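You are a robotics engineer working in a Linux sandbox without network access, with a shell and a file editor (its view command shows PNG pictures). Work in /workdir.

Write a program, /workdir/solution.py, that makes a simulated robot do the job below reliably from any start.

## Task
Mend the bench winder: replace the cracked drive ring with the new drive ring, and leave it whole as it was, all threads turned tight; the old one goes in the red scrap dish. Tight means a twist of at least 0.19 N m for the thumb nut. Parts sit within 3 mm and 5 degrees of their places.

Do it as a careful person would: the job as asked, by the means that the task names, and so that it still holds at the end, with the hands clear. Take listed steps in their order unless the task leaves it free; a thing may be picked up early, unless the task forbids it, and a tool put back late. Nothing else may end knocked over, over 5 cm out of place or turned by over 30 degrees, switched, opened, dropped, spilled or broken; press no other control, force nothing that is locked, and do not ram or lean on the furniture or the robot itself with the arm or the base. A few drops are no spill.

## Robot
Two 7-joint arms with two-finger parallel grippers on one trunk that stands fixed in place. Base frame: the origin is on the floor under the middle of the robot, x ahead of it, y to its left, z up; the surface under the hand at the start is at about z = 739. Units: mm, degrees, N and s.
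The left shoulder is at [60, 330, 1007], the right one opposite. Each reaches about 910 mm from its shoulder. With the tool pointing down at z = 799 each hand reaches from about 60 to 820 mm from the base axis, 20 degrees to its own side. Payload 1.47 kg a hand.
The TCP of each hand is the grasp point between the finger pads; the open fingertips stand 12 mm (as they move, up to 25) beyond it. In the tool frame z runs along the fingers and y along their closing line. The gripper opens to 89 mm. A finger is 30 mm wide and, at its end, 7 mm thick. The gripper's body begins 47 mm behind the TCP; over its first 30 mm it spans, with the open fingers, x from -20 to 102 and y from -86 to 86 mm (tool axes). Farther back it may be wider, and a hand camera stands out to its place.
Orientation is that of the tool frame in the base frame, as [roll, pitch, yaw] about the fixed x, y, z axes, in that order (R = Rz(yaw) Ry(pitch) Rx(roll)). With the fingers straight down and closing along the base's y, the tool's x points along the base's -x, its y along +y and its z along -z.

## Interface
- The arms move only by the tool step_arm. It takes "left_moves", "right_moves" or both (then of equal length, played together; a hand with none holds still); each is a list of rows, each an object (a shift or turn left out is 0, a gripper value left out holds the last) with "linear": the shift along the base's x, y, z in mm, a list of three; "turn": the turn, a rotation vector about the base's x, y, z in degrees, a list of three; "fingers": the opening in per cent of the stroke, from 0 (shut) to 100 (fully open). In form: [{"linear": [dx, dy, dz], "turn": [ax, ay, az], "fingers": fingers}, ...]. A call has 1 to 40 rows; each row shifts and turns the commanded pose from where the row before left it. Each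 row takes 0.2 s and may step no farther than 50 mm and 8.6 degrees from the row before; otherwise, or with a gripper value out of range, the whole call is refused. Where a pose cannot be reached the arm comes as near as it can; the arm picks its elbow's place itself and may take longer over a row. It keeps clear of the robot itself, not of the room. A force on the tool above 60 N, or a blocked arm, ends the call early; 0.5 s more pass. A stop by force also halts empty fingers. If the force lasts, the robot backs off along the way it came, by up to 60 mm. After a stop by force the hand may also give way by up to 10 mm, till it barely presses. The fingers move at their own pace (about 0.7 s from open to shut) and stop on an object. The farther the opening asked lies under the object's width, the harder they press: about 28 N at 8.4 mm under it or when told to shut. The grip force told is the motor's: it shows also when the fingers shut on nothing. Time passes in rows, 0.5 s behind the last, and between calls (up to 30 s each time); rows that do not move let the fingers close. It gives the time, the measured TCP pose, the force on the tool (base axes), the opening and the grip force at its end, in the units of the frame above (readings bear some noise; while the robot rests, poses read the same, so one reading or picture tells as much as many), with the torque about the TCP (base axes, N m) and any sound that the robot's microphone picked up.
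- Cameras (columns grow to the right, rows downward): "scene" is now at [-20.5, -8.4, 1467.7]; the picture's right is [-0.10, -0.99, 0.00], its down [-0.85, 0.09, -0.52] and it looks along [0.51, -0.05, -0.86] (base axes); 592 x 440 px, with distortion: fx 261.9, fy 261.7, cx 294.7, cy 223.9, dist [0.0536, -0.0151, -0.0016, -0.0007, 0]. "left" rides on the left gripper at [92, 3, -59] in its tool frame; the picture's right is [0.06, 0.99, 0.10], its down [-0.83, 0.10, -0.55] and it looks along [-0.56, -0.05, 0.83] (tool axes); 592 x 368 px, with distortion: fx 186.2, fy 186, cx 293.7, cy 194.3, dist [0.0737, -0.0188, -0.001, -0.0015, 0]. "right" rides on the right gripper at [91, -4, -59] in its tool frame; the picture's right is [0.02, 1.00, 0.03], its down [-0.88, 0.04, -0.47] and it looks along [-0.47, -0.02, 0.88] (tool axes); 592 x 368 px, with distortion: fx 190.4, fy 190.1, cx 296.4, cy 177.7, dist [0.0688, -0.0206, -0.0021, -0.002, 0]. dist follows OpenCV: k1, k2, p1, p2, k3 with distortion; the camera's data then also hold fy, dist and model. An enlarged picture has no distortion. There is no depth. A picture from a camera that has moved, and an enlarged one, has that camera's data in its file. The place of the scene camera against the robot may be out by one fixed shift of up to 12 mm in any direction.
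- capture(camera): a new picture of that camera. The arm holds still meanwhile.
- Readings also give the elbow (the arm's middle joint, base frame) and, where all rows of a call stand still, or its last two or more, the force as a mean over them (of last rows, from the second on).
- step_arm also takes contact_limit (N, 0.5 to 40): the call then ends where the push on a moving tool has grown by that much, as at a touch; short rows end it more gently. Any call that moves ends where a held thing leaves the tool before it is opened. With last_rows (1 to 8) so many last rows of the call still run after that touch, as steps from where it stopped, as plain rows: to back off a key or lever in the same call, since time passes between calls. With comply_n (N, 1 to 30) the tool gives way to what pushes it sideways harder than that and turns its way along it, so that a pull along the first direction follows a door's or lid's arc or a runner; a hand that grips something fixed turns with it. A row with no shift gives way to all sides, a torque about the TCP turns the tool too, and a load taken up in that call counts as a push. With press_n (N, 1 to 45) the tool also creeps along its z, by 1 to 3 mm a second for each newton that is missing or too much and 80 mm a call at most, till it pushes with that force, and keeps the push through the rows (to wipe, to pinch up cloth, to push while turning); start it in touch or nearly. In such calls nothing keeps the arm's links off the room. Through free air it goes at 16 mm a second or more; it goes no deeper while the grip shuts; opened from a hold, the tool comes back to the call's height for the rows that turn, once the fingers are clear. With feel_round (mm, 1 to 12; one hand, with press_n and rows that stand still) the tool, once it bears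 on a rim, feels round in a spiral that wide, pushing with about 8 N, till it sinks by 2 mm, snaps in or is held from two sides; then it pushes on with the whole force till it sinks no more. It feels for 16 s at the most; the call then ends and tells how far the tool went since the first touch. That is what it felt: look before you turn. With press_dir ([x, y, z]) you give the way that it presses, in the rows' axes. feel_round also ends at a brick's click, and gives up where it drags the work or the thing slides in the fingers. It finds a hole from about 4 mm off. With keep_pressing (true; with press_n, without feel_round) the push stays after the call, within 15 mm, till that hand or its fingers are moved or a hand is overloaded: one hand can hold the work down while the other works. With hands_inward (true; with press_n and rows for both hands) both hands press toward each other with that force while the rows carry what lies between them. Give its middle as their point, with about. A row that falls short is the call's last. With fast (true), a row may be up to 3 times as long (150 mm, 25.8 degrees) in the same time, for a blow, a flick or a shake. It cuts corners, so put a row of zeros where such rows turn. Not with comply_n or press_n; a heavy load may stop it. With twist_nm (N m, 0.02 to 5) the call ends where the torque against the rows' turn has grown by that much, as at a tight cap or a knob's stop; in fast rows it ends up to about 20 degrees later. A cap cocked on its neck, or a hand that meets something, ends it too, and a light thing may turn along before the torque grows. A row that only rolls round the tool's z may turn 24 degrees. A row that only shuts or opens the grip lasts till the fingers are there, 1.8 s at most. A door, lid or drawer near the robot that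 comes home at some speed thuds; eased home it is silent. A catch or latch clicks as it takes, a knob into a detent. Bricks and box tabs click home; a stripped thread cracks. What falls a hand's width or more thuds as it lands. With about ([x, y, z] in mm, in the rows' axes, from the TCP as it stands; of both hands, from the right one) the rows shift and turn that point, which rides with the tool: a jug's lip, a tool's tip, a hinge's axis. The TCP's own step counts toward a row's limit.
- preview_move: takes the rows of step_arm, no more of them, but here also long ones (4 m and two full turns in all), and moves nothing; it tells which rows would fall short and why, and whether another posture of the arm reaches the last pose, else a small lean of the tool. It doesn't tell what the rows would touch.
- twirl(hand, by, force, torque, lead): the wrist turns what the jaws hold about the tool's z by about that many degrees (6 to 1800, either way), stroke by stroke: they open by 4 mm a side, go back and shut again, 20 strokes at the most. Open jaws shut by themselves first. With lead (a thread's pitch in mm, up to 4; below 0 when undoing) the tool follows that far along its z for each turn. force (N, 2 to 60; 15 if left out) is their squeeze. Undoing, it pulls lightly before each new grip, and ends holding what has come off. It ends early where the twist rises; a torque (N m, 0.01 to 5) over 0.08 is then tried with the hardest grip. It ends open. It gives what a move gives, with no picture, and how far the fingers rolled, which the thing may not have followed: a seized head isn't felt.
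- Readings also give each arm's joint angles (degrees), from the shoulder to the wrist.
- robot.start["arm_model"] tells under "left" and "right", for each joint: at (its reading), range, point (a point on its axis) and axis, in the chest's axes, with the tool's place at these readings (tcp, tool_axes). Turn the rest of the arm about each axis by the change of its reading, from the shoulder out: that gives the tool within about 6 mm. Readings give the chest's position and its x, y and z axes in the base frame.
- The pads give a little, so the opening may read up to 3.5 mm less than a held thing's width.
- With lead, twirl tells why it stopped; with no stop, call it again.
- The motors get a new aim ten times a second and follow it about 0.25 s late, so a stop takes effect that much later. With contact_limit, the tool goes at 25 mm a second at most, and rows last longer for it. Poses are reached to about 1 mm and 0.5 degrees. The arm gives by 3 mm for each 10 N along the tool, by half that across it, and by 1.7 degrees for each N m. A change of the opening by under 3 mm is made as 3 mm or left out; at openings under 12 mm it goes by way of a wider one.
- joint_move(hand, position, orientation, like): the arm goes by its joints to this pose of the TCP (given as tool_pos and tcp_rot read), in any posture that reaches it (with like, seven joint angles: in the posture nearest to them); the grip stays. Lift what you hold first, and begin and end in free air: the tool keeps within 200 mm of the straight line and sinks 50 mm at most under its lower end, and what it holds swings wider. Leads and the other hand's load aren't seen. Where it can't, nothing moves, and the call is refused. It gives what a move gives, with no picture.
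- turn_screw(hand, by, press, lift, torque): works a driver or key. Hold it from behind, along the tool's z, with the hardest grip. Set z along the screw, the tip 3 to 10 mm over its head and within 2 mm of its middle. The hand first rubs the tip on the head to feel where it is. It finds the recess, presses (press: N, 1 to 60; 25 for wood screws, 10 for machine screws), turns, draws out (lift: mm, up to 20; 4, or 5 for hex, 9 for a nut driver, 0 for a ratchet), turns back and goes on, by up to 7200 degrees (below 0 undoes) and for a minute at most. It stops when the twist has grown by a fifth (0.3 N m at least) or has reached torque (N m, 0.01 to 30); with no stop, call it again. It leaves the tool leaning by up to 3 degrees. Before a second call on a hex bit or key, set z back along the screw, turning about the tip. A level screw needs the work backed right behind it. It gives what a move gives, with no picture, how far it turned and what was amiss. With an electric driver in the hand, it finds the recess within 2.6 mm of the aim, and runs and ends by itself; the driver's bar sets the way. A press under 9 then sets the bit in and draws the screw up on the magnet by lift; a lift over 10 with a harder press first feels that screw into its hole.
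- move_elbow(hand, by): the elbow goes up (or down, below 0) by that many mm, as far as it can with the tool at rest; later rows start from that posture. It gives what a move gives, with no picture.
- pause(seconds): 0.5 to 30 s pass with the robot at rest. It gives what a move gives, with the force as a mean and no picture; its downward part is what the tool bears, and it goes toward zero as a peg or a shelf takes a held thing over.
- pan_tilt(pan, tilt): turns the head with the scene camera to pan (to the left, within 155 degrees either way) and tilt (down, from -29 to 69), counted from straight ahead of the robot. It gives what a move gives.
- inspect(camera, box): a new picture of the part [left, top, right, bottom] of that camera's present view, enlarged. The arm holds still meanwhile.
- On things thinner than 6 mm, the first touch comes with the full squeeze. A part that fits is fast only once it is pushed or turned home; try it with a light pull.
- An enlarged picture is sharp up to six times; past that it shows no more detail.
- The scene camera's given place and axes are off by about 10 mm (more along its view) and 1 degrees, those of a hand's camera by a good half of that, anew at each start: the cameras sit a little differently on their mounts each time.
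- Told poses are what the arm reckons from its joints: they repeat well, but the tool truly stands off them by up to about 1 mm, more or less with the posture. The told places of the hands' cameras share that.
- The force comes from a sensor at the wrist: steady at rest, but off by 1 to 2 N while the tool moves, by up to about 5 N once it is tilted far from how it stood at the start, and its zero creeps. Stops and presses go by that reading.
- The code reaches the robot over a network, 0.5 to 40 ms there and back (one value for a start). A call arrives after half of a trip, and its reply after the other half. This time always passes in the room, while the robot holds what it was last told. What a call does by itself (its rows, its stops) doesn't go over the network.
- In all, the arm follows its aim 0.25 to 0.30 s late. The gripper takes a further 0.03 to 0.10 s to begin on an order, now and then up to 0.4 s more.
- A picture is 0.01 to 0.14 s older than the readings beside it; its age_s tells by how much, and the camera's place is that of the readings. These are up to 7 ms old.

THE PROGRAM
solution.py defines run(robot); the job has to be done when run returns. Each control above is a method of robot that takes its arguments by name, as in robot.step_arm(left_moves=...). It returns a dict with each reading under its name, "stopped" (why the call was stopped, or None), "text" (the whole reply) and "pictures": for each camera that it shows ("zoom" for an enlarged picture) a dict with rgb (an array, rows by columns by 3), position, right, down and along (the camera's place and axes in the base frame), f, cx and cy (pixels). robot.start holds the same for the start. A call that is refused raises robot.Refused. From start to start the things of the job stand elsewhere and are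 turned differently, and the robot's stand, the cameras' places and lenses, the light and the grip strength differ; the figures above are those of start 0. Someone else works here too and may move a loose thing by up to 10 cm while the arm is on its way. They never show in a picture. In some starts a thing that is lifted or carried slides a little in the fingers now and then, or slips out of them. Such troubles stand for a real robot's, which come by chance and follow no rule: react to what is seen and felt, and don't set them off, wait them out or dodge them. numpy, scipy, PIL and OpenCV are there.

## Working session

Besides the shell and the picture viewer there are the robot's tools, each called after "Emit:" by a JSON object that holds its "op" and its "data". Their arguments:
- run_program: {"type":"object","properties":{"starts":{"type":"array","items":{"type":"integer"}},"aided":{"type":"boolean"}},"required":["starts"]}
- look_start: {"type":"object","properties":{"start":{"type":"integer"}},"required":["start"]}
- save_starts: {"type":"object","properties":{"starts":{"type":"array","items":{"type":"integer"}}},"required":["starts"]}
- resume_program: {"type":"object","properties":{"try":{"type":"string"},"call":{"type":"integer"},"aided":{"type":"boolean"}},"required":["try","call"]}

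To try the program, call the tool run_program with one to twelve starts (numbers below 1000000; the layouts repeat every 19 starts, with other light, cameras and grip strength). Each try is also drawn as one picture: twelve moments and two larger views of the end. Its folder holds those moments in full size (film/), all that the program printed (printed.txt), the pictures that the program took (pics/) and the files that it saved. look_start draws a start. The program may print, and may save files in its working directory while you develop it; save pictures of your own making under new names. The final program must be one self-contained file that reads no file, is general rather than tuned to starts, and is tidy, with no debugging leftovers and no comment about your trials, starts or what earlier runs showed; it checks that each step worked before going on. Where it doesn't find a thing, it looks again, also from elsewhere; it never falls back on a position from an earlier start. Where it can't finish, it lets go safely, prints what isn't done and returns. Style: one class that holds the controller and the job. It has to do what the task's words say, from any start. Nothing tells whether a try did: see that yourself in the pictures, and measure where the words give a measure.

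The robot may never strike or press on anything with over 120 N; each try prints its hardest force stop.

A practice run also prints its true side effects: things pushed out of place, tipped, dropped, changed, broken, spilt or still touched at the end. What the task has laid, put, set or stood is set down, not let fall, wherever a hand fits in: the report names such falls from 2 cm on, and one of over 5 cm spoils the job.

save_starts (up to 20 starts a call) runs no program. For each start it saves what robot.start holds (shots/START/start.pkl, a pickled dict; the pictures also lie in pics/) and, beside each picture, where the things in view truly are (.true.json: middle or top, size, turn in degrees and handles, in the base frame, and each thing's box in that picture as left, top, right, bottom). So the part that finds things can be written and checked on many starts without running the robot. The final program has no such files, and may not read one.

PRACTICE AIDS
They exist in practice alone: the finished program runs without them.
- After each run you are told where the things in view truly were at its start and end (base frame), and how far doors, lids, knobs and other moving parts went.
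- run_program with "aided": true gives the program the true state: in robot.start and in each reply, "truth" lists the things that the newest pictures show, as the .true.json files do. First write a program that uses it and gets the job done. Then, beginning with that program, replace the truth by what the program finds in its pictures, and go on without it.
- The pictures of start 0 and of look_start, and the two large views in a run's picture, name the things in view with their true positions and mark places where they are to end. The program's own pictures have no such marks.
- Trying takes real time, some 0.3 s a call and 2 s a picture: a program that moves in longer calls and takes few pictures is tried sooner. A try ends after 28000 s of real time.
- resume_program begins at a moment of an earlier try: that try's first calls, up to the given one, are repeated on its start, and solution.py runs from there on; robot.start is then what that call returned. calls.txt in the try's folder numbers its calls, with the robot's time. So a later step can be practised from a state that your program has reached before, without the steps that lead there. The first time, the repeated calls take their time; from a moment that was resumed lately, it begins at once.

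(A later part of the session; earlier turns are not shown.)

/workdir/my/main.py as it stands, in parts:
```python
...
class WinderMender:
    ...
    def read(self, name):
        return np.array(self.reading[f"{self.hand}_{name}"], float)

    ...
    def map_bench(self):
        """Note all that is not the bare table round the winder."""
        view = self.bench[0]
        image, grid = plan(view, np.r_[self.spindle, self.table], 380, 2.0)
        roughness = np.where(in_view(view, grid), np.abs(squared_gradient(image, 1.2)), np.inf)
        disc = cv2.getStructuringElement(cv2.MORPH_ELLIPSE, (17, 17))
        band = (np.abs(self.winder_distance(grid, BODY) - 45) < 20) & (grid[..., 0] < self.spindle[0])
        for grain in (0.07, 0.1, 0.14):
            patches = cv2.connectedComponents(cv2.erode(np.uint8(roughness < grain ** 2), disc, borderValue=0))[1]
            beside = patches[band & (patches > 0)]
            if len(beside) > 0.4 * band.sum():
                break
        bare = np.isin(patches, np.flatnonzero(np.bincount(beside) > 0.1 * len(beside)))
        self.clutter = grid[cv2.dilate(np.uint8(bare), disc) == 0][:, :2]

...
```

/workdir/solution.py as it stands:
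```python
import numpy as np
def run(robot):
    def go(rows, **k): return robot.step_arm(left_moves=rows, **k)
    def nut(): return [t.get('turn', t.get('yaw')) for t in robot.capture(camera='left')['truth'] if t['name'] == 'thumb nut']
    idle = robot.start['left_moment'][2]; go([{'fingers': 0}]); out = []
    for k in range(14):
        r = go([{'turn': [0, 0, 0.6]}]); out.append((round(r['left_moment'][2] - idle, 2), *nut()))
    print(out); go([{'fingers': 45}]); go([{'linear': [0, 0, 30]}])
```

```bash
cd /workdir && sed -n 900,1454p my/main.py | cut -c1-125 | head -c 29500
```

```text
        """Go over a guess; place and normal of the part if it is level there."""
        yaw = self.best_grip(part, guess)[0]
        for turn in (0, 40):
            self.travel(guess, yaw + turn * np.sign(self.middle_yaw(guess) - yaw),
                        opening=self.size(part, "width") + 12)
            found = self.see_on_spindle(part) if self.on_spindle(guess) else self.see_lying(part, guess, 18)
            if found:
                return found
        return None

    def look_all_round(self, part, guess):
        """Look at a guess from four sides; place and normal of the part, however it lies there."""
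        shape, half = PARTS[part], self.size(part, "height") / 2
        views = []
        for yaw in self.middle_yaw(guess) + SIDE[self.hand] * np.array([-135, -45, 45, 135]):
            stand = guess + turned([-70, 0, 0], yaw)
            stand[0] = min(stand[0], max(guess[0], self.spindle[0] + 30))
            self.travel(stand, yaw, opening=STROKE)
            views.append(self.hand_view(guess, 55))
        radii = self.scale * np.array([shape["bore"], *shape["rims"]])
        score, centre, normal = find_disc(views, guess, radii, 2 * half)
        place = centre + half * UP
        others = [np.linalg.norm(place - other) for name, other in self.places.items() if name != part]
        if score < 0.4 or min(others) < 8 or centre[2] < self.floor_at(centre) + half - 3:
            return None
        if self.askew(part) and abs(normal @ self.normals[part]) > 0.9:
            return place, normal * np.sign(normal @ self.normals[part])
        if normal[2] < 0:
            normal = -normal
        view = max(views, key=lambda view: facing(view, centre, normal))
        face = centre + half * normal
        view, _ = levelled(view, face, normal)
        seen = self.see_face(view, part, face, 3)
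        return place, -normal if seen and not seen[2] else normal

    def leads(self, part):
        """Where and how to look for a part, the likeliest first."""
        last = self.places.get(part)
        if last is not None:
            if self.askew(part):
                yield self.look_all_round, last
            yield self.look_down, last
            if np.linalg.norm(last[:2] - self.spindle) < 25:
                yield self.look_down, self.seat(part)
        self.tumbled.add(part)
        near = self.from_winder([0, 160]) if last is None else last
        for count, (view, middle) in enumerate(self.views_round(near)):
            for guess in self.candidates(view, part, middle):
                yield self.look_down, guess
            if count == 0 and last is not None:
                for guess in self.changes(part):
                    yield self.look_down, guess
                    yield self.look_all_round, guess
                yield self.look_all_round, last
        for y in (45, 0, -45):
            yield self.look_all_round, np.r_[self.from_winder([BODY[1] + 20, y]), self.table + 15]

    def locate(self, part):
        """Find a part, first where it was last seen; returns its place."""
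        for look, guess in self.leads(part):
            found = not self.walled_off(guess) and look(part, guess)
            if found:
                self.places[part], self.normals[part] = found
                return self.places[part]
        raise RuntimeError(f"the {part} was not found")

    def askew(self, part):
        return abs(self.normals[part][2]) < 0.995

    def obstacles(self, but):
        """For each thing known to stand on the bench, save one part, points on its top edge."""
        edges = [(self.from_winder(outline(box, 80)), self.table + height * self.scale)
                 for box, height in ((BODY, PLATE_HEIGHT), (LUGS, LUG_HEIGHT))]
        edges += [(self.from_winder(circle(radius, 16) + (x, y)), self.table + height * self.scale)
                  for x, y, radius, height in POSTS]
        edges += [(place[:2] + circle(self.size(part, "width") / 2, 24), place[2])
                  for part, place in self.places.items() if part != but]
        if self.dish:
            wall = np.array(self.dish_box()) + [4, -4, 4, -4]
            edges.append((self.dish[0] + turned(outline(wall), self.dish[3]), self.table + DISH_HEIGHT))
        return [np.c_[points, np.full(len(points), z)] for points, z in edges]

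    def best_grip(self, part, top, opening=None, shifts=(0,), liked=0.0, turns=range(-112, 113, 4)):
        """The grip that leaves most room round a part at top: yaw, shift along the fingers' width, and that room."""
        half = (self.size(part, "width") + 12 if opening is None else opening) / 2
        tips = top[2] - (self.size(part, "height") - 2 if half else 0)
        middle = self.middle_yaw(top)
        yaws = middle + wrapped(liked + np.array(turns) - middle)
        yaws, shifts = yaws[np.abs(yaws - middle) < 157], np.array(shifts)[:, None]
        behind = top[0] - HAND[-1, 1] * np.cos(np.radians(yaws)) - self.spindle[0]
        merit = -0.02 * np.abs(wrapped(yaws - liked)) - 0.1 * np.maximum(behind - 130, 0) - 1.1 * np.abs(shifts)
        least = np.full(merit.shape, np.inf)
        for edge in self.obstacles(part):
            if edge[0, 2] > tips and np.linalg.norm(edge[:, :2] - top[:2], axis=1).max() > 8:
                _, back, front, side = HAND[np.searchsorted(HAND[:, 0], edge[0, 2] - tips) - 1]
                local = np.array([turned(edge - top, -yaw) for yaw in yaws]) - shifts[..., None, None] * [1, 0, 0]
                room = box_distance(local, (-back, front, -half - side, half + side)).min(2)
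                low = edge[0, 2] < top[2] - 5
                merit = merit + (0.2 if low else 1) * (0.5 * np.minimum(room, 10) + 3 * np.minimum(room, 3))
                least = least if low else np.minimum(least, room)
        for yaw, shift in self.missed:
            merit = merit - 8 * np.exp(-(wrapped(yaws - yaw) / 14) ** 2 - ((shifts - shift) / 2.5) ** 2)
        i, j = np.unravel_index(merit.argmax(), merit.shape)
        return yaws[j], shifts[i, 0], least[i, j]

    def free_spot(self, part, hands):
        """Carry the held part over a bare piece of table that these hands reach; returns that point."""
        spots, need = self.spots(hands, 25), self.size(part, "width") / 2 + 12
        for grain in (0.075, 0.075, 0.075, 0.09, 0.11, 0.14):
            room = self.room(spots, part)
            if not (room > need).any():
                break
            merit = 3 * np.minimum(room, need + 22) - np.linalg.norm(spots - self.from_winder([0, 110]), axis=1)
            spot = np.r_[spots[np.where(room > need, merit, -np.inf).argmax()], self.table]
            self.travel(spot)
            view = self.hand_view(spot, 70)
            image, grid = plan(view, spot, need + 10, 1.0)
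            busy = grid[np.abs(squared_gradient(image, 1.5)) > grain ** 2]
            if (np.linalg.norm(busy - spot, axis=1) < need).sum() < 12:
                return spot
            self.clutter = np.vstack([self.clutter, busy[:, :2]])
        raise RuntimeError(f"no free place was found for the {part}")

    def turning_spot(self, part):
        """A point of the table and a yaw at which the hand has room to lean both ways, or None."""
        spots = self.spots([self.hand], 40)
        out = spots - self.arm["shoulder"]
        choices = []
        for turn in (0, -30, 30, -60, 60, -90, 90):
            way = turned(out / np.linalg.norm(out, axis=1, keepdims=True), turn)
            ahead = spots + np.array([-30, 0, 40, 80, 120])[:, None, None] * way
            behind = spots - np.array([50, 100, 150, 200])[:, None, None] * way
            room = np.min([self.room(ahead, part).min(0), self.winder_distance(behind, BODY).min(0) - 60,
                           self.dish_distance(behind).min(0) - 60], 0)
            cramped = np.maximum(200 - np.linalg.norm(behind[-1] - self.arm["shoulder"], axis=1), 0)
            merit = (np.where(room > 35, np.minimum(room, 55), -np.inf) - 0.1 * abs(turn) - 0.4 * cramped
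                     - 0.02 * np.linalg.norm(spots - self.spindle, axis=1))
            if room.max(initial=0) > 35:
                spot = np.r_[spots[merit.argmax()], self.table]
                choices.append((merit.max(), spot, self.middle_yaw(spot) + turn))
        for _, spot, yaw in sorted(choices, key=lambda choice: -choice[0]):
            rows = [{"linear": (spot + 70 * UP - self.aim).tolist(), "turn": [0, 0, float(yaw - self.yaw)]}]
            rows += [{"turn": turned([0, lean, 0], yaw).tolist()} for lean in np.diff([0, *LEANS])]
            rows += [{"linear": [0, 0, -45]}]
            if "would fall short" not in self.robot.preview_move(**{self.hand + "_moves": rows})["text"]:
                return spot, yaw
        return None

    # -------------------------------------------------------- handling parts

    def grips(self, part):
        return abs(self.read("finger_gap") - self.size(part, "width")) < 3 and self.read("finger_force") > 4

    def shut_on(self, part):
        self.fingers(self.size(part, "width") - 10)
        return self.grips(part)

    def grip_height(self, part, top):
        """TCP height at which the fingertips end just over the lower face of a part with this top."""
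        return top - self.size(part, "height") + 2 + fingertip(self.size(part, "width"))

    def held_top(self):
        return self.read("tool_pos") + attitude(self.yaw, self.arm["lean"]).apply(self.hold)

    def height_for(self, bottom):
        """TCP height that brings the held part's lower face to this height."""
        return bottom + self.size(self.held, "height") - self.hold[2]

    def let_go(self):
        """Open the fingers, note where the part should now be, and rise.  Returns the part."""
        part, top = self.held, self.held_top()
        if not self.on_spindle(top):
            top[2] = self.floor_at(top) + self.size(part, "height")
        self.places[part], self.held = top, None
        self.fingers(self.size(part, "width") + 10)
        self.rise()
        return part

    def plan_grip(self, part):
        """Yaw, shift, room and opening for taking a located part; the fingers open less where it is tight."""
        top, (x, y, _) = self.places[part], self.normals[part]
        shifts = (0,) if self.on_spindle(top) else range(-10, 11, 2)
        yaws = (np.degrees(np.arctan2(-y, -x)), (0, 180)) if self.askew(part) else ()
        for opening in self.size(part, "width") + np.array([12, 6]):
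            yaw, shift, room = self.best_grip(part, top, opening, shifts, *yaws)
            if room > 1.5 or self.on_spindle(top):
                break
        return yaw, shift, room, opening

    def straddle(self, part, yaw, shift, opening):
        """Bring the open fingers down round a part, looking once more on the way."""
        top = self.places[part]
        aside = turned([shift, 0, 0], yaw) + 20 * np.cross(np.radians(self.reach_tilt(top)), UP)
        self.travel(top + aside, yaw, opening=opening)
        if not self.on_spindle(top):
            if not self.creep(top[2] + 38, 5.0, 5.0):
                return False
            if not self.askew(part):
                found = self.see_lying(part, top, 8)
                if found:
                    top = self.places[part] = found[0]
                elif not self.missed:
                    return False
        if np.linalg.norm((top + aside - self.aim)[:2]) > 0.5 and not self.move(top + aside, contact_limit=6.0):
            return False
        if not self.creep(self.grip_height(part, top[2]), 5.0, 4.0):
            self.move(z=self.aim[2] + 0.7, free=False)
        return self.aim[2] - fingertip(opening) < top[2] - 4

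    def drag_clear(self, part):
        """Draw a part out of a tight place, with the shut fingertips pressed on its top face."""
        top = self.places[part]
        edges = np.vstack([edge for edge in self.obstacles(part) if edge[0, 2] > self.floor_at(top) + 1])
        paths = top[:2] + np.array([6, 12, 18])[:, None, None] * circle(1.0, 36)
        merit = cKDTree(edges[:, :2]).query(paths)[0].sum(0) - [abs(self.floor_at(end) - self.floor_at(top))
                                                                for end in paths[-1]]
        yaw, shift, _ = self.best_grip(part, top, 0, range(-8, 9, 2))
        self.travel(top + turned([shift, 0, 0], yaw), yaw, opening=0)
        self.fingers(0)
        if not self.creep(top[2] + fingertip(0) - 4, 3.0, 4.0) and self.aim[2] < top[2] + fingertip(0) + 12:
            self.move(self.aim[:2] + paths[-1, merit.argmax()] - top[:2], pace=2, free=False, press_n=4)
            self.places[part] = np.r_[paths[-1, merit.argmax()], top[2]]
            self.missed = []

    def pick(self, part):
        """Grip a located part and lift it clear.  Where that fails for lack of room, draw the part into the open."""
        top = self.places[part]
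        yaw, shift, room, opening = self.plan_grip(part)
        if part == NUT and self.on_spindle(top):
            self.undo_nut()
        elif self.straddle(part, yaw, shift, opening) and self.shut_on(part):
            self.hold = turned(self.places[part] - self.read("tool_pos"), -self.yaw) * [1, 0, 1]
        else:
            self.fingers(opening)
            self.missed.append((yaw, shift))
            if not self.on_spindle(top) and self.dish_distance(top) > 0 and (room < 0 or len(self.missed) > 2):
                self.drag_clear(part)
            return False
        self.held, self.missed = part, []
        self.fallen.discard(part)
        if self.on_spindle(top):
            self.draw_off()
        self.move(z=self.travel_height, pace=15)
        return True

    def draw_off(self):
        """Slide the held part up and off the spindle, easing it with small turns where it sticks."""
        clear = max(self.aim[2] + 1, self.height_for(self.table + SPINDLE_HEIGHT * self.scale + 3))
        for limit, turn in ((10, 8), (20, -8), (30, 8), (40, -8)):
            if self.creep(clear, limit, 3.0):
                return
            self.move(self.read("tool_pos"), yaw=self.yaw + turn * SIDE[self.hand], free=False)
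        raise RuntimeError(f"the {self.held} does not come off the spindle")

    def check_hold(self):
        """Measure how the part now sits in the fingers.  Returns whether its face is seen, and level."""
        part, guess = self.held, self.held_top()
        view = self.hand_view(guess, 28)
        face = self.see_face(view, part, guess, 12, 0.1)
        if face is None:
            return False
        if not face[2] or (np.linalg.norm(face[0] - guess) < 1.2 and abs(face[1] / self.scale - 1) < 0.02):
            top = face[0]
        else:
            top = view["position"] + (face[0] - view["position"]) * self.scale / face[1]
        self.hold = turned(top - self.read("tool_pos"), -self.yaw)
        return True

    def set_down(self, spot):
        """Lower the held part till it stands on what lies at spot, and let go."""
        yaw = self.best_grip(self.held, spot + self.size(self.held, "height") * UP)[0]
        self.check_hold()
        if not self.travel(spot[:2] - turned(self.hold, yaw)[:2], yaw):
            return False
        self.move(z=self.height_for(self.table + DISH_HEIGHT + 16), pace=20)
        if self.creep(self.height_for(spot[2] + 10), 4.0, 5.0):
            self.creep(self.height_for(spot[2] - 9), 3.0)
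        self.check_hold()
        if self.read("tool_pos")[2] > self.height_for(spot[2] + 10):
            self.clutter = np.vstack([self.clutter, spot[:2]])
            self.rise()
            return False
        self.let_go()
        return True

    def put_on_table(self, hands=None):
        part = self.held
        if not any(self.set_down(self.free_spot(part, hands or [self.hand])) for _ in range(3)):
            raise RuntimeError(f"the {part} could not be set down")

    def lean_and_lay(self, lean):
        """Lean the hand, lower the held part till it touches the table, and let it settle."""
        self.move(z=self.table + 70, pace=20)
        self.move(lean=lean)
        self.creep(self.table + 15, 3.0)
        self.let_go()

    def lay_flat(self, part):
        """Take a part that stands on edge or leans, and tip it onto a face on the open table."""
        place = self.turning_spot(part)
        if not self.pick(part):
            return
        across, _, up = turned(self.normals[part], -self.yaw)
        tilt = wrapped(np.degrees(np.arctan2(-across, up)) - 35, 180) + 35
        self.normals[part] = UP
        if place is None or abs(tilt) < 20:
            return self.put_on_table()
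        self.travel(*place)
        self.lean_and_lay(float(np.clip(tilt, *LEANS)))

    def stand_on_edge(self, part):
        """First half of turning over a part that lies upside down.  Returns whether there is room for it."""
        place, top = self.turning_spot(part), self.places[part]
        if place is None:
            return False
        spot, yaw = place
        if np.linalg.norm((top - spot)[:2]) > 8:
            if self.pick(part) and not self.set_down(spot):
                self.put_on_table()
            return True
        width, half = self.size(part, "width"), self.size(part, "height") / 2
        self.hold = (1 - fingertip(width)) * UP
        grip = top - half * UP - attitude(yaw, LEANS[0]).apply(self.hold)
        self.travel(grip, yaw, opening=width + 12)
        self.move(lean=LEANS[0])
        if not self.creep(grip[2], 3.0, 4.0):
            self.move(z=self.aim[2] + 1, free=False)
        if self.aim[2] < grip[2] + 4 and self.shut_on(part):
            self.held = part
            self.lean_and_lay(LEANS[1])
            self.normals[part] = attitude(yaw, -89).apply(UP)
        else:
            self.fingers(width + 12)
        return True

    def put_in_dish(self):
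        for _ in range(2):
            self.find_dish()
            if self.reaches(self.dish[0]) and self.set_down(np.r_[self.dish[0], self.table + DISH_FLOOR]):
                return
        self.put_on_table(list(SIDE))
        self.use(self.other_hand(), OLD_RING)

    def slide_on(self, top):
        """Put the held part over the spindle and down till its top face is at most at height top."""
        part = self.held
        yaw = self.middle_yaw(self.spindle) + 135 if part == NUT else self.best_grip(part, self.seat(part))[0]
        tip = self.table + SPINDLE_HEIGHT * self.scale
        self.travel(self.spindle, yaw)
        for gap in (12, 3):
            if not self.check_hold():
                return False
            self.move(self.spindle, self.height_for(tip + gap), pivot=self.hold, pace=5)
        self.creep(self.height_for(top - self.size(part, "height") - 3), 4.0)
        for force, width in ((6, 2), (8, 3), (12, 4), (20, 2)):
            if self.held_top()[2] > top + 1.2:
                self.move(free=False, press_n=force, feel_round=width)
        return self.held_top()[2] <= top + 1.2

    def put_on_spindle(self):
        """Let the held part go on its seat, or else lay it aside to be taken afresh."""
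        seat = self.seat(self.held)[2]
        if self.slide_on(seat) or self.held_top()[2] < seat + 9:
            self.let_go()
        else:
            self.draw_off()
            self.put_on_table()

    def fetch(self, part, goal):
        """Get a located part into a hand that reaches goal, by way of the table if it has to change hands."""
        place = self.places[part]
        hands = (self.hand, self.other_hand())
        able = [hand for spare in (-8, -STRETCH) for hand in hands if self.reaches(place, hand, spare)]
        if not able:
            raise RuntimeError(f"the {part} is out of reach")
        direct = [hand for hand in hands if self.reaches(place, hand, -8) and self.reaches(goal, hand, -8)
                  and (self.arms[hand]["calibrated"] or not self.on_spindle(place))]
        hand = (direct or able)[0]
        if hand != self.hand:
            self.use(hand, part)
            self.locate(part)
        if not self.pick(part):
            return False
        if not direct:
            self.put_on_table(list(SIDE))
        return self.held is not None

    def transfer(self, part, goal, put, arrived):
        """Move a part until it is seen where it belongs; one that fell there is taken again and set down."""
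        for tries_left in range(14, -1, -1):
            place = self.locate(part)
            if arrived(place) and (part not in self.fallen or tries_left < 9):
                return
            try:
                if not tries_left:
                    break
                if self.askew(part):
                    self.lay_flat(part)
                elif self.normals[part][2] < 0 and tries_left > 3 and self.stand_on_edge(part):
                    continue
                elif self.fetch(part, goal()):
                    put()
            except InterruptedError as slip:
                print(f"Looking again: {slip}.")
        raise RuntimeError(f"the {part} could not be brought to its place")

    # --------------------------------------------------------------- the nut

    def take_nut_again(self, yaw, top):
        """Open, wind the wrist back to yaw and grip the nut, whose top face is at height top."""
        self.held = None
        self.fingers(self.size(NUT, "width") + 11)
        self.move(yaw=yaw, spin=23, free=False)
        self.move(self.spindle, self.grip_height(NUT, top) + 0.7, pace=10)
        if not self.shut_on(NUT):
            raise RuntimeError("the thumb nut is not between the fingers")
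        self.hold = np.array([0.0, 0.0, top - self.read("tool_pos")[2]])
        self.places[NUT] = np.r_[self.spindle, top]

    def nut_lifts(self):
        """A light pull: whether the gripped nut is free of the thread."""
        height = self.aim[2]
        if self.creep(height + 3.5, 5.0, 1.0) and self.read("tool_pos")[2] > height + 2.5:
            return True
        self.move(z=height, free=False)
        return False

    def undo_nut(self):
        """Turn the nut off by half turns, till a light pull shows that it is free."""
        middle, top = self.middle_yaw(self.spindle), self.places[NUT][2]
        self.travel(self.spindle, middle - 135)
        for stroke in range(26):
            self.take_nut_again(middle - 135, top)
            self.move(z=self.aim[2] + PITCH / 2, yaw=middle + 45, spin=20 if stroke else 8, free=False)
            top += PITCH / 2
            if top > self.seat(NUT)[2] + 4.5 and self.nut_lifts():
                return
        raise RuntimeError("the thumb nut does not come off")

    def start_nut(self):
        """Set the held nut on the spindle and turn it, pressing lightly, till the thread holds it."""
        middle = self.middle_yaw(self.spindle)
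        tip = self.table + SPINDLE_HEIGHT * self.scale
        if not self.slide_on(tip + self.size(NUT, "height") - 3.5):
            self.draw_off()
            return self.put_on_table()
        for _ in range(3):
            self.move(yaw=middle - 135, pivot=self.hold, free=False, press_n=3, twist_nm=0.2)
            if not self.nut_lifts():
                break
            self.creep(self.aim[2] - 6, 3.0)
            self.take_nut_again(middle + 135, self.held_top()[2])
            self.held = NUT
        self.let_go()

    def nip_nut(self):
        """Turn the nut on in small steps with the hardest grip.  Returns the twist that three readings reached."""
        self.fingers(self.size(NUT, "width") + 11)
        idle = self.read("moment")[2]
        self.take_nut_again(self.middle_yaw(self.spindle) - 45, self.seat(NUT)[2])
        self.fingers(0)
        twists = [0.0, 0.0]
        for step in range(36):
            self.move(yaw=self.yaw - 2, free=False)
            twists = sorted(twists + [self.read("moment")[2] - idle])
            if twists[-3] >= TWIST_WANTED or (step > 10 and twists[-1] < 0.1):
                break
        self.fingers(self.size(NUT, "width") + 11)
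        return twists[-3]

    def tighten_nut(self):
        """Run the nut down by half turns till it resists, then tighten it by the wrist's torque reading."""
        middle, top, seat = self.middle_yaw(self.spindle), self.places[NUT][2], self.seat(NUT)[2]
        wanted = TWIST_WANTED
        for _ in range(30):
            near = top < seat + 2
            self.take_nut_again(middle + 45, max(top, seat))
            ran = self.move(z=self.aim[2] - PITCH / 2, yaw=middle - 135, spin=6 if near else 20, free=False,
                            twist_nm=0.12 if near else 0.2)
            top -= PITCH * (middle + 45 - self.yaw) / 360
            if near and (not ran or top < seat - 1.5):
                twist = self.nip_nut()
                if twist >= wanted:
                    print(f"The thumb nut took a twist of {twist:.2f} N m.")
                    return
                if twist > 0.1:
                    wanted = max(TWIST_ENOUGH, wanted - 0.03)
        raise RuntimeError("the thumb nut does not get tight")

    # --------------------------------------------------------------- the job

    def survey(self):
        for hand in SIDE:
            self.ready_arm(hand)
        self.find_winder()
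        self.worker = self.hand
        self.map_bench()
        self.locate(NEW_RING)
        self.find_dish()

    def remove(self, part):
        self.transfer(part, lambda: self.spindle, self.put_on_table,
                      lambda top: self.winder_distance(top, BODY) > 0 and not self.askew(part))

    def in_dish(self, top):
        if not self.on_spindle(top):
            self.find_dish()
        return self.dish_distance(top) < -15

    def scrap_old_ring(self):
        self.transfer(OLD_RING, lambda: self.dish[0], self.put_in_dish, self.in_dish)

    def fit(self, part):
        self.use(self.worker, part)
        self.transfer(part, lambda: self.spindle, self.put_on_spindle,
                      lambda top: self.on_spindle(top) and top[2] < self.seat(part)[2] + 1.5)

    def refit_nut(self):
        self.transfer(NUT, lambda: self.spindle, self.start_nut,
                      lambda top: self.on_spindle(top) and top[2] < self.seat(NUT)[2] + 8.5 * self.scale)
        self.tighten_nut()
        if self.locate(NUT)[2] > self.seat(NUT)[2] + 1.5:
            raise RuntimeError("the thumb nut is tight but not down on the collar")

    def withdraw(self):
        """Set down whatever is held, open the hand and take it clear."""
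        if self.held:
            lowest, self.held = self.height_for(self.table - 3), None
            self.creep(lowest, 4.0, 5.0)
        self.fingers(max(self.read("finger_gap") + 10, 45))
        self.park()

    def run(self):
        steps = [
            ("find the winder, the new ring and the dish", self.survey),
            ("take off the thumb nut", lambda: self.remove(NUT)),
            ("take off the clamp collar", lambda: self.remove(COLLAR)),
            ("put the cracked ring in the scrap dish", self.scrap_old_ring),
            ("fit the new ring", lambda: self.fit(NEW_RING)),
            ("refit the clamp collar", lambda: self.fit(COLLAR)),
            ("refit and tighten the thumb nut", self.refit_nut),
            ("see that the cracked ring is still in the dish", self.scrap_old_ring),
        ]
        try:
            while steps:
                steps[0][1]()
                steps.pop(0)
            print("The winder is mended.")
        except (RuntimeError, ValueError, self.robot.Refused) as trouble:
            print(f"Stopped: {trouble}. Not done: {'; '.join(name for name, _ in steps)}.")
        self.withdraw()


def run(robot):
    WinderMender(robot).run()
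```

Emit:
{"op": "resume_program", "data": {"try": "027_start30", "call": 392, "aided": true}}

```text
start 30: the program ran to its end; ended at 605 s after 31 calls; force stops 0; side effects: none; picture: runs/028_start30/film.png
truly, at the start (base frame, mm): new drive ring middle [596.0, 243.0, 750.0], turned -137.0 degrees; clamp collar middle [487.0, 156.0, 809.0], turned -83.0 degrees; thumb nut middle [487.0, 156.0, 821.0], turned -83.0 degrees; cracked drive ring middle [487.0, 156.0, 798.0], turned -83.0 degrees; red scrap dish top [465.0, -72.0, 748.0], turned -74.0 degrees; scrap dish middle [465.0, -72.0, 758.0], turned -74.0 degrees; bust section middle [549.0, -290.0, 761.0], turned -47.0 degrees
truly, at the end (base frame, mm): new drive ring middle [487.0, 156.0, 798.0], turned -151.0 degrees; clamp collar middle [488.0, 156.0, 809.0], turned -86.0 degrees; thumb nut middle [487.0, 156.0, 821.0], turned 76.0 degrees; cracked drive ring middle [465.0, -72.0, 754.0], turned -75.0 degrees; red scrap dish top [465.0, -72.0, 748.0], turned -75.0 degrees; scrap dish middle [465.0, -72.0, 758.0], turned -75.0 degrees; leaflet middle [773.0, 165.0, 868.0], turned -79.0 degrees; hip section middle [457.0, -400.0, 766.0], turned -76.0 degrees
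[(-0.11, 74.0), (-0.21, 74.0), (-0.18, 75.0), (-0.24, 75.0), (-0.2, 75.0), (-0.15, 75.0), (-0.23, 75.0), (-0.29, 75.0), (-0.15, 75.0), (-0.29, 76.0), (-0.3, 76.0), (-0.24, 76.0), (-0.26, 76.0), (-0.27, 76.0)]
```

```bash
cd /workdir && cp my/main.py my/main_v4.py && sed -i 's/if len(beside) > 0.4 \* band.sum():/if len(beside) > 0.25 * band.sum():/' my/main.py && cp my/main.py solution.py && python3 -m pyflakes solution.py 2>&1 | head; python3 - <<'E'
import ast,re
src=open('/workdir/solution.py').read()
t=ast.parse(src)
names=[n.name for n in ast.walk(t) if isinstance(n,ast.FunctionDef)]
for n in names:
    if len(re.findall(r'\b'+n+r'\b',src))<2: print('unused',n)
for n in t.body:
    if isinstance(n,ast.Assign):
        for x in ast.walk(n.targets[0]):
            if isinstance(x,ast.Name) and len(re.findall(r'\b'+x.id+r'\b',src))<2: print('unused const',x.id)
print(max(len(l) for l in src.splitlines()))
E
grep -n "open(\|np.load\|imread\|imwrite\|truth" solution.py
```

```text
python3.13: No module named pyflakes
unused __init__
unused const PLATE
119
```

Emit:
{"op": "run_program", "data": {"starts": [100,101,102,103,104,105,106,107,108,109]}}

```text
start 100: the program ran to its end; ended at 574 s after 343 calls; force stops 0; side effects: none; picture: runs/029_start100/film.png
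truly, at the start (base frame, mm): new drive ring middle [460.0, 296.0, 749.0], turned -23.0 degrees; clamp collar middle [526.0, 60.0, 810.0], turned -95.0 degrees; thumb nut middle [526.0, 60.0, 822.0], turned -95.0 degrees; cracked drive ring middle [526.0, 60.0, 798.0], turned -95.0 degrees; red scrap dish top [453.0, -170.0, 746.0], turned -113.0 degrees; scrap dish middle [453.0, -170.0, 756.0], turned -113.0 degrees; bust section middle [417.0, -382.0, 762.0], turned -136.0 degrees
truly, at the end (base frame, mm): new drive ring middle [526.0, 60.0, 798.0], turned -44.0 degrees; clamp collar middle [527.0, 60.0, 810.0], turned -99.0 degrees; thumb nut middle [526.0, 60.0, 822.0], turned 170.0 degrees; cracked drive ring middle [453.0, -172.0, 753.0], turned -123.0 degrees; red scrap dish top [453.0, -170.0, 746.0], turned -113.0 degrees; hip section middle [460.0, -479.0, 766.0], turned -47.0 degrees; bust section middle [417.0, -382.0, 762.0], turned -136.0 degrees; cast iron foot middle [493.0, -619.0, 760.0], turned -74.0 degrees
Looking again: the thumb nut slipped out of the fingers.
Looking again: the cracked drive ring slipped out of the fingers.
The thumb nut took a twist of 0.29 N m.
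The winder is mended.

start 101: the program ran to its end; ended at 551 s after 335 calls; force stops 0; side effects: none; picture: runs/029_start101/film.png
truly, at the start (base frame, mm): new drive ring middle [543.0, 204.0, 741.0], turned 92.0 degrees; clamp collar middle [554.0, 71.0, 803.0], turned -94.0 degrees; thumb nut middle [554.0, 71.0, 815.0], turned -94.0 degrees; cracked drive ring middle [554.0, 71.0, 790.0], turned -94.0 degrees; red scrap dish top [509.0, -172.0, 738.0], turned -92.0 degrees; scrap dish middle [509.0, -172.0, 748.0], turned -92.0 degrees; bust section middle [423.0, -386.0, 752.0], turned -105.0 degrees; waist section middle [568.0, -381.0, 755.0], turned -81.0 degrees; leaflet middle [772.0, -35.0, 876.0], turned -90.0 degrees
truly, at the end (base frame, mm): new drive ring middle [554.0, 71.0, 790.0], turned 79.0 degrees; clamp collar middle [554.0, 70.0, 803.0], turned -96.0 degrees; thumb nut middle [554.0, 71.0, 815.0], turned 74.0 degrees; cracked drive ring middle [510.0, -173.0, 745.0], turned -94.0 degrees; red scrap dish top [509.0, -172.0, 738.0], turned -92.0 degrees; hip section middle [504.0, -540.0, 757.0], turned -44.0 degrees; bust section middle [423.0, -386.0, 752.0], turned -105.0 degrees; cast iron foot middle [493.0, -671.0, 751.0], turned -65.0 degrees
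The thumb nut took a twist of 0.27 N m.
The winder is mended.

start 102: the program ran to its end; ended at 599 s after 348 calls; force stops 0; side effects: none; picture: runs/029_start102/film.png
truly, at the start (base frame, mm): new drive ring middle [471.0, 340.0, 750.0], turned 128.0 degrees; clamp collar middle [380.0, 88.0, 811.0], turned -92.0 degrees; thumb nut middle [380.0, 88.0, 823.0], turned -92.0 degrees; cracked drive ring middle [380.0, 88.0, 799.0], turned -92.0 degrees; red scrap dish top [333.0, -138.0, 748.0], turned -89.0 degrees; leaflet middle [594.0, -22.0, 869.0], turned -94.0 degrees; scrap dish middle [333.0, -138.0, 759.0], turned -89.0 degrees; bust section middle [327.0, -313.0, 763.0], turned -96.0 degrees; waist section middle [436.0, -325.0, 766.0], turned -96.0 degrees
truly, at the end (base frame, mm): new drive ring middle [381.0, 88.0, 799.0], turned 80.0 degrees; clamp collar middle [380.0, 88.0, 811.0], turned -93.0 degrees; thumb nut middle [380.0, 88.0, 823.0], turned 59.0 degrees; cracked drive ring middle [336.0, -140.0, 755.0], turned -92.0 degrees; red scrap dish top [334.0, -138.0, 748.0], turned -89.0 degrees; hip section middle [278.0, -429.0, 765.0], turned -78.0 degrees; shoulder section middle [428.0, -500.0, 773.0], turned -88.0 degrees; cast iron foot middle [449.0, -678.0, 761.0], turned -116.0 degrees; bust section middle [327.0, -313.0, 763.0], turned -96.0 degrees; waist section middle [436.0, -325.0, 766.0], turned -96.0 degrees
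truly, parts that move: ceiling light switch turns from -25 (shut) to 25 (open) degrees: 25 at the start, 25 to 25 on the way, 25 at the end
The thumb nut took a twist of 0.28 N m.
The winder is mended.

start 103: the program ran to its end; ended at 579 s after 376 calls; force stops 0; side effects: none; picture: runs/029_start103/film.png
truly, at the start (base frame, mm): new drive ring middle [372.0, 113.0, 756.0], turned -123.0 degrees; clamp collar middle [481.0, 96.0, 812.0], turned -87.0 degrees; thumb nut middle [481.0, 96.0, 822.0], turned -87.0 degrees; cracked drive ring middle [481.0, 96.0, 801.0], turned -87.0 degrees; red scrap dish top [460.0, -126.0, 754.0], turned -84.0 degrees; leaflet middle [679.0, 53.0, 877.0], turned -91.0 degrees; scrap dish middle [460.0, -126.0, 764.0], turned -84.0 degrees; bust section middle [505.0, -330.0, 768.0], turned -96.0 degrees
truly, at the end (base frame, mm): new drive ring middle [481.0, 96.0, 801.0], turned -126.0 degrees; clamp collar middle [481.0, 96.0, 812.0], turned -90.0 degrees; thumb nut middle [481.0, 96.0, 822.0], turned 143.0 degrees; cracked drive ring middle [461.0, -127.0, 760.0], turned -83.0 degrees; red scrap dish top [460.0, -126.0, 754.0], turned -84.0 degrees; hip section middle [436.0, -485.0, 771.0], turned -110.0 degrees; cast iron foot middle [524.0, -631.0, 767.0], turned -113.0 degrees
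The thumb nut took a twist of 0.25 N m.
The winder is mended.

start 104: the program ran to its end; ended at 553 s after 324 calls; force stops 0; side effects: none; picture: runs/029_start104/film.png
truly, at the start (base frame, mm): new drive ring middle [364.0, 333.0, 754.0], turned -141.0 degrees; clamp collar middle [353.0, 90.0, 816.0], turned -89.0 degrees; thumb nut middle [353.0, 90.0, 828.0], turned -89.0 degrees; cracked drive ring middle [353.0, 90.0, 804.0], turned -89.0 degrees; red scrap dish top [320.0, -169.0, 751.0], turned -89.0 degrees; leaflet middle [610.0, 80.0, 873.0], turned -79.0 degrees; scrap dish middle [320.0, -169.0, 760.0], turned -89.0 degrees; waist section middle [479.0, -311.0, 770.0], turned -139.0 degrees; bust section middle [354.0, -343.0, 765.0], turned -121.0 degrees
truly, at the end (base frame, mm): new drive ring middle [353.0, 90.0, 804.0], turned -120.0 degrees; clamp collar middle [353.0, 89.0, 816.0], turned -78.0 degrees; thumb nut middle [353.0, 90.0, 829.0], turned 145.0 degrees; cracked drive ring middle [321.0, -169.0, 757.0], turned -89.0 degrees; red scrap dish top [320.0, -169.0, 751.0], turned -89.0 degrees; hip section middle [342.0, -525.0, 768.0], turned -104.0 degrees; shoulder section middle [418.0, -442.0, 775.0], turned -99.0 degrees; cast iron foot middle [479.0, -596.0, 763.0], turned -105.0 degrees; bust section middle [354.0, -343.0, 765.0], turned -121.0 degrees
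Looking again: the clamp collar slipped out of the fingers.
The thumb nut took a twist of 0.27 N m.
The winder is mended.

start 105: the program ran to its end; ended at 532 s after 313 calls; force stops 0; side effects: none; picture: runs/029_start105/film.png
truly, at the start (base frame, mm): new drive ring middle [473.0, 154.0, 748.0], turned -108.0 degrees; clamp collar middle [426.0, 45.0, 812.0], turned -94.0 degrees; thumb nut middle [426.0, 45.0, 825.0], turned -94.0 degrees; cracked drive ring middle [426.0, 45.0, 799.0], turned -94.0 degrees; red scrap dish top [378.0, -179.0, 745.0], turned -97.0 degrees; scrap dish middle [378.0, -179.0, 755.0], turned -97.0 degrees; bust section middle [378.0, -337.0, 761.0], turned -71.0 degrees; waist section middle [541.0, -379.0, 762.0], turned -121.0 degrees; leaflet middle [704.0, 59.0, 873.0], turned -86.0 degrees
truly, at the end (base frame, mm): new drive ring middle [426.0, 45.0, 800.0], turned -171.0 degrees; clamp collar middle [427.0, 45.0, 812.0], turned -97.0 degrees; thumb nut middle [426.0, 45.0, 825.0], turned 141.0 degrees; cracked drive ring middle [380.0, -180.0, 752.0], turned -102.0 degrees; red scrap dish top [378.0, -179.0, 745.0], turned -97.0 degrees; hip section middle [324.0, -536.0, 763.0], turned -55.0 degrees; cast iron foot middle [385.0, -725.0, 756.0], turned -103.0 degrees; shoulder section middle [468.0, -516.0, 769.0], turned -117.0 degrees; bust section middle [378.0, -337.0, 761.0], turned -71.0 degrees
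The thumb nut took a twist of 0.30 N m.
The winder is mended.

start 106: the program ran to its end; ended at 537 s after 311 calls; force stops 0; side effects: none; picture: runs/029_start106/film.png
truly, at the start (base frame, mm): new drive ring middle [596.0, 243.0, 750.0], turned -137.0 degrees; clamp collar middle [487.0, 156.0, 809.0], turned -83.0 degrees; thumb nut middle [487.0, 156.0, 821.0], turned -83.0 degrees; cracked drive ring middle [487.0, 156.0, 798.0], turned -83.0 degrees; red scrap dish top [465.0, -73.0, 748.0], turned -75.0 degrees; scrap dish middle [465.0, -73.0, 758.0], turned -75.0 degrees; bust section middle [549.0, -290.0, 761.0], turned -47.0 degrees
truly, at the end (base frame, mm): new drive ring middle [488.0, 156.0, 798.0], turned -150.0 degrees; clamp collar middle [487.0, 156.0, 809.0], turned -84.0 degrees; thumb nut middle [487.0, 156.0, 821.0], turned -155.0 degrees; cracked drive ring middle [464.0, -73.0, 754.0], turned -80.0 degrees; red scrap dish top [465.0, -73.0, 748.0], turned -75.0 degrees; hip section middle [456.0, -400.0, 766.0], turned -76.0 degrees
The thumb nut took a twist of 0.28 N m.
The winder is mended.

start 107: the program ran to its end; ended at 580 s after 342 calls; force stops 0; side effects: none; picture: runs/029_start107/film.png
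truly, at the start (base frame, mm): new drive ring middle [457.0, 183.0, 742.0], turned 84.0 degrees; clamp collar middle [455.0, 58.0, 804.0], turned -84.0 degrees; thumb nut middle [455.0, 58.0, 816.0], turned -84.0 degrees; cracked drive ring middle [455.0, 58.0, 792.0], turned -84.0 degrees; red scrap dish top [439.0, -180.0, 739.0], turned -102.0 degrees; scrap dish middle [439.0, -180.0, 750.0], turned -102.0 degrees; bust section middle [429.0, -338.0, 752.0], turned -85.0 degrees; waist section middle [559.0, -409.0, 758.0], turned -45.0 degrees; leaflet middle [731.0, 16.0, 863.0], turned -94.0 degrees
truly, at the end (base frame, mm): new drive ring middle [455.0, 58.0, 792.0], turned 79.0 degrees; clamp collar middle [455.0, 58.0, 804.0], turned -86.0 degrees; thumb nut middle [455.0, 58.0, 816.0], turned 140.0 degrees; cracked drive ring middle [440.0, -180.0, 746.0], turned -96.0 degrees; red scrap dish top [439.0, -180.0, 739.0], turned -102.0 degrees; hip section middle [516.0, -500.0, 756.0], turned -92.0 degrees; bust section middle [429.0, -338.0, 752.0], turned -85.0 degrees
The thumb nut took a twist of 0.27 N m.
The winder is mended.

start 108: the program ran to its end; ended at 592 s after 385 calls; force stops 0; side effects: none; picture: runs/029_start108/film.png
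truly, at the start (base frame, mm): new drive ring middle [305.0, 250.0, 740.0], turned 137.0 degrees; clamp collar middle [423.0, 152.0, 796.0], turned -86.0 degrees; thumb nut middle [423.0, 152.0, 806.0], turned -86.0 degrees; cracked drive ring middle [423.0, 152.0, 784.0], turned -86.0 degrees; red scrap dish top [412.0, -84.0, 738.0], turned -95.0 degrees; scrap dish middle [412.0, -84.0, 748.0], turned -95.0 degrees; leaflet middle [651.0, 181.0, 857.0], turned -65.0 degrees; bust section middle [376.0, -289.0, 752.0], turned -52.0 degrees; waist section middle [487.0, -295.0, 756.0], turned -70.0 degrees
truly, at the end (base frame, mm): new drive ring middle [423.0, 152.0, 784.0], turned 127.0 degrees; clamp collar middle [423.0, 152.0, 796.0], turned -91.0 degrees; thumb nut middle [423.0, 152.0, 806.0], turned 115.0 degrees; cracked drive ring middle [414.0, -85.0, 744.0], turned -86.0 degrees; red scrap dish top [412.0, -84.0, 738.0], turned -95.0 degrees; hip section middle [399.0, -476.0, 756.0], turned -108.0 degrees
The thumb nut took a twist of 0.25 N m.
The winder is mended.

start 109: the program ran to its end; ended at 544 s after 324 calls; force stops 0; side effects: none; picture: runs/029_start109/film.png
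truly, at the start (base frame, mm): new drive ring middle [349.0, 95.0, 749.0], turned 176.0 degrees; clamp collar middle [383.0, -17.0, 811.0], turned -93.0 degrees; thumb nut middle [383.0, -17.0, 823.0], turned -93.0 degrees; cracked drive ring middle [383.0, -17.0, 799.0], turned -93.0 degrees; red scrap dish top [346.0, -258.0, 746.0], turned -93.0 degrees; waist section middle [484.0, -400.0, 762.0], turned -56.0 degrees; leaflet middle [612.0, 33.0, 875.0], turned -106.0 degrees; bust section middle [366.0, -413.0, 760.0], turned -121.0 degrees; scrap dish middle [346.0, -258.0, 757.0], turned -93.0 degrees; shoulder section middle [463.0, -529.0, 773.0], turned -98.0 degrees; hip section middle [357.0, -582.0, 767.0], turned -70.0 degrees
truly, at the end (base frame, mm): new drive ring middle [383.0, -17.0, 799.0], turned 127.0 degrees; clamp collar middle [382.0, -17.0, 811.0], turned -93.0 degrees; thumb nut middle [383.0, -17.0, 823.0], turned 52.0 degrees; cracked drive ring middle [348.0, -259.0, 753.0], turned -97.0 degrees; red scrap dish top [346.0, -258.0, 746.0], turned -93.0 degrees; hip section middle [357.0, -582.0, 767.0], turned -70.0 degrees; bust section middle [366.0, -413.0, 760.0], turned -121.0 degrees; shoulder section middle [463.0, -529.0, 773.0], turned -98.0 degrees; cast iron foot middle [399.0, -778.0, 759.0], turned -147.0 degrees; waist section middle [484.0, -400.0, 762.0], turned -56.0 degrees
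The thumb nut took a twist of 0.44 N m.
The winder is mended.
```

View /workdir/runs/029_start109/film.png

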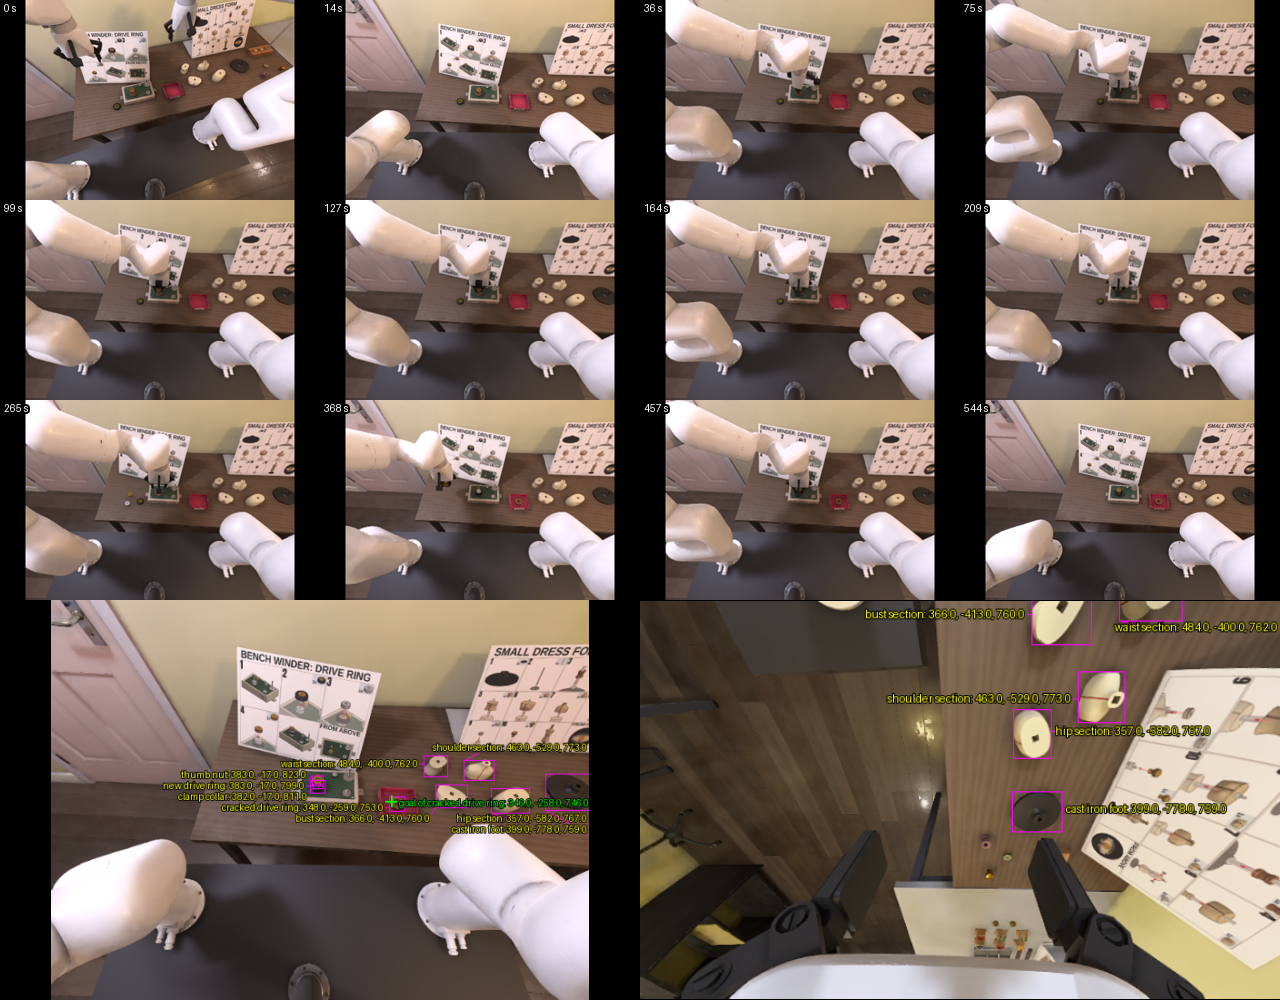

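```bash
cd /workdir && ls runs/029_start109 && tail -45 runs/029_start109/calls.txt | cut -c1-220
```

```text
calls.txt
film
film.png
pics
printed.txt
solution.py
280 465.9 s step_arm
281 468.9 s step_arm
282 469.9 s step_arm
283 470.9 s step_arm
284 473.6 s step_arm
285 474.6 s step_arm
286 477.6 s step_arm
287 478.6 s step_arm
288 479.5 s step_arm
289 482.3 s step_arm
290 483.3 s step_arm
291 486.3 s step_arm
292 487.3 s step_arm
293 488.5 s step_arm
294 496.1 s step_arm
295 497.8 s step_arm
296 500.8 s step_arm
297 501.8 s step_arm
298 502.7 s step_arm
299 510.3 s step_arm
300 512.1 s step_arm
301 515.0 s step_arm
302 516.0 s step_arm
303 517.0 s step_arm
304 518.8 s step_arm
305 519.8 s step_arm
306 520.5 s step_arm
307 522.5 s step_arm
308 523.5 s step_arm
309 524.5 s step_arm
310 525.2 s step_arm
311 526.0 s step_arm
312 526.8 s step_arm
313 527.6 s step_arm
314 528.3 s step_arm
315 529.3 s step_arm
316 530.5 s step_arm
317 533.9 s step_arm
318 533.9 s inspect
319 536.8 s step_arm
320 536.8 s inspect
321 538.1 s step_arm
322 538.1 s inspect
323 539.1 s step_arm
324 544.5 s step_arm
```

```bash
cd /workdir && cat > solution.py <<'E'
import numpy as np
def run(robot):
    def go(rows, **k): return robot.step_arm(left_moves=rows, **k)
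    def nut(): return [t.get('turn', t.get('yaw')) for t in robot.capture(camera='left')['truth'] if t['name'] == 'thumb nut']
    print(robot.start['left_moment'], robot.start['left_finger_gap'], robot.start['left_finger_force'], nut()); out = []
    for k in range(12):
        r = go([{'turn': [0, 0, -2]}]); out.append((round(r['left_moment'][2], 2), *nut()))
        if 'crack' in r['text'].replace('cracked', '') or 'sound' in r['text']: print(k, r['text'][-300:])
    print(out); go([{'fingers': 45}]); go([{'linear': [0, 0, 30]}])
E
```

```text
(no output)
```

Emit:
{"op": "resume_program", "data": {"try": "029_start109", "call": 308, "aided": true}}

```text
start 109: the program ran to its end; ended at 535 s after 27 calls; force stops 0; side effects: none; picture: runs/030_start109/film.png
truly, at the start (base frame, mm): new drive ring middle [349.0, 95.0, 749.0], turned 176.0 degrees; clamp collar middle [383.0, -17.0, 811.0], turned -93.0 degrees; thumb nut middle [383.0, -17.0, 823.0], turned -93.0 degrees; cracked drive ring middle [383.0, -17.0, 799.0], turned -93.0 degrees; red scrap dish top [346.0, -258.0, 746.0], turned -93.0 degrees; waist section middle [484.0, -400.0, 762.0], turned -56.0 degrees; leaflet middle [612.0, 33.0, 875.0], turned -106.0 degrees; bust section middle [366.0, -413.0, 760.0], turned -121.0 degrees; scrap dish middle [346.0, -258.0, 757.0], turned -93.0 degrees; shoulder section middle [463.0, -529.0, 773.0], turned -98.0 degrees; hip section middle [357.0, -582.0, 767.0], turned -70.0 degrees
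truly, at the end (base frame, mm): new drive ring middle [383.0, -17.0, 799.0], turned 127.0 degrees; clamp collar middle [382.0, -17.0, 811.0], turned -93.0 degrees; thumb nut middle [383.0, -17.0, 823.0], turned 57.0 degrees; cracked drive ring middle [348.0, -259.0, 753.0], turned -97.0 degrees; red scrap dish top [346.0, -258.0, 746.0], turned -93.0 degrees; leaflet middle [612.0, 33.0, 875.0], turned -106.0 degrees; scrap dish middle [346.0, -258.0, 757.0], turned -93.0 degrees; hip section middle [357.0, -582.0, 767.0], turned -70.0 degrees; bust section middle [366.0, -413.0, 760.0], turned -121.0 degrees; shoulder section middle [463.0, -529.0, 773.0], turned -98.0 degrees; cast iron foot middle [399.0, -778.0, 759.0], turned -147.0 degrees; waist section middle [484.0, -400.0, 762.0], turned -56.0 degrees
[0.05, -0.01, 0.01] 39.2 0.1 [57.0]
[(0.01, 57.0), (0.01, 57.0), (0.0, 57.0), (0.01, 57.0), (0.01, 57.0), (0.01, 57.0), (0.01, 57.0), (0.01, 57.0), (0.0, 57.0), (0.01, 57.0), (0.01, 57.0), (0.01, 57.0)]
```

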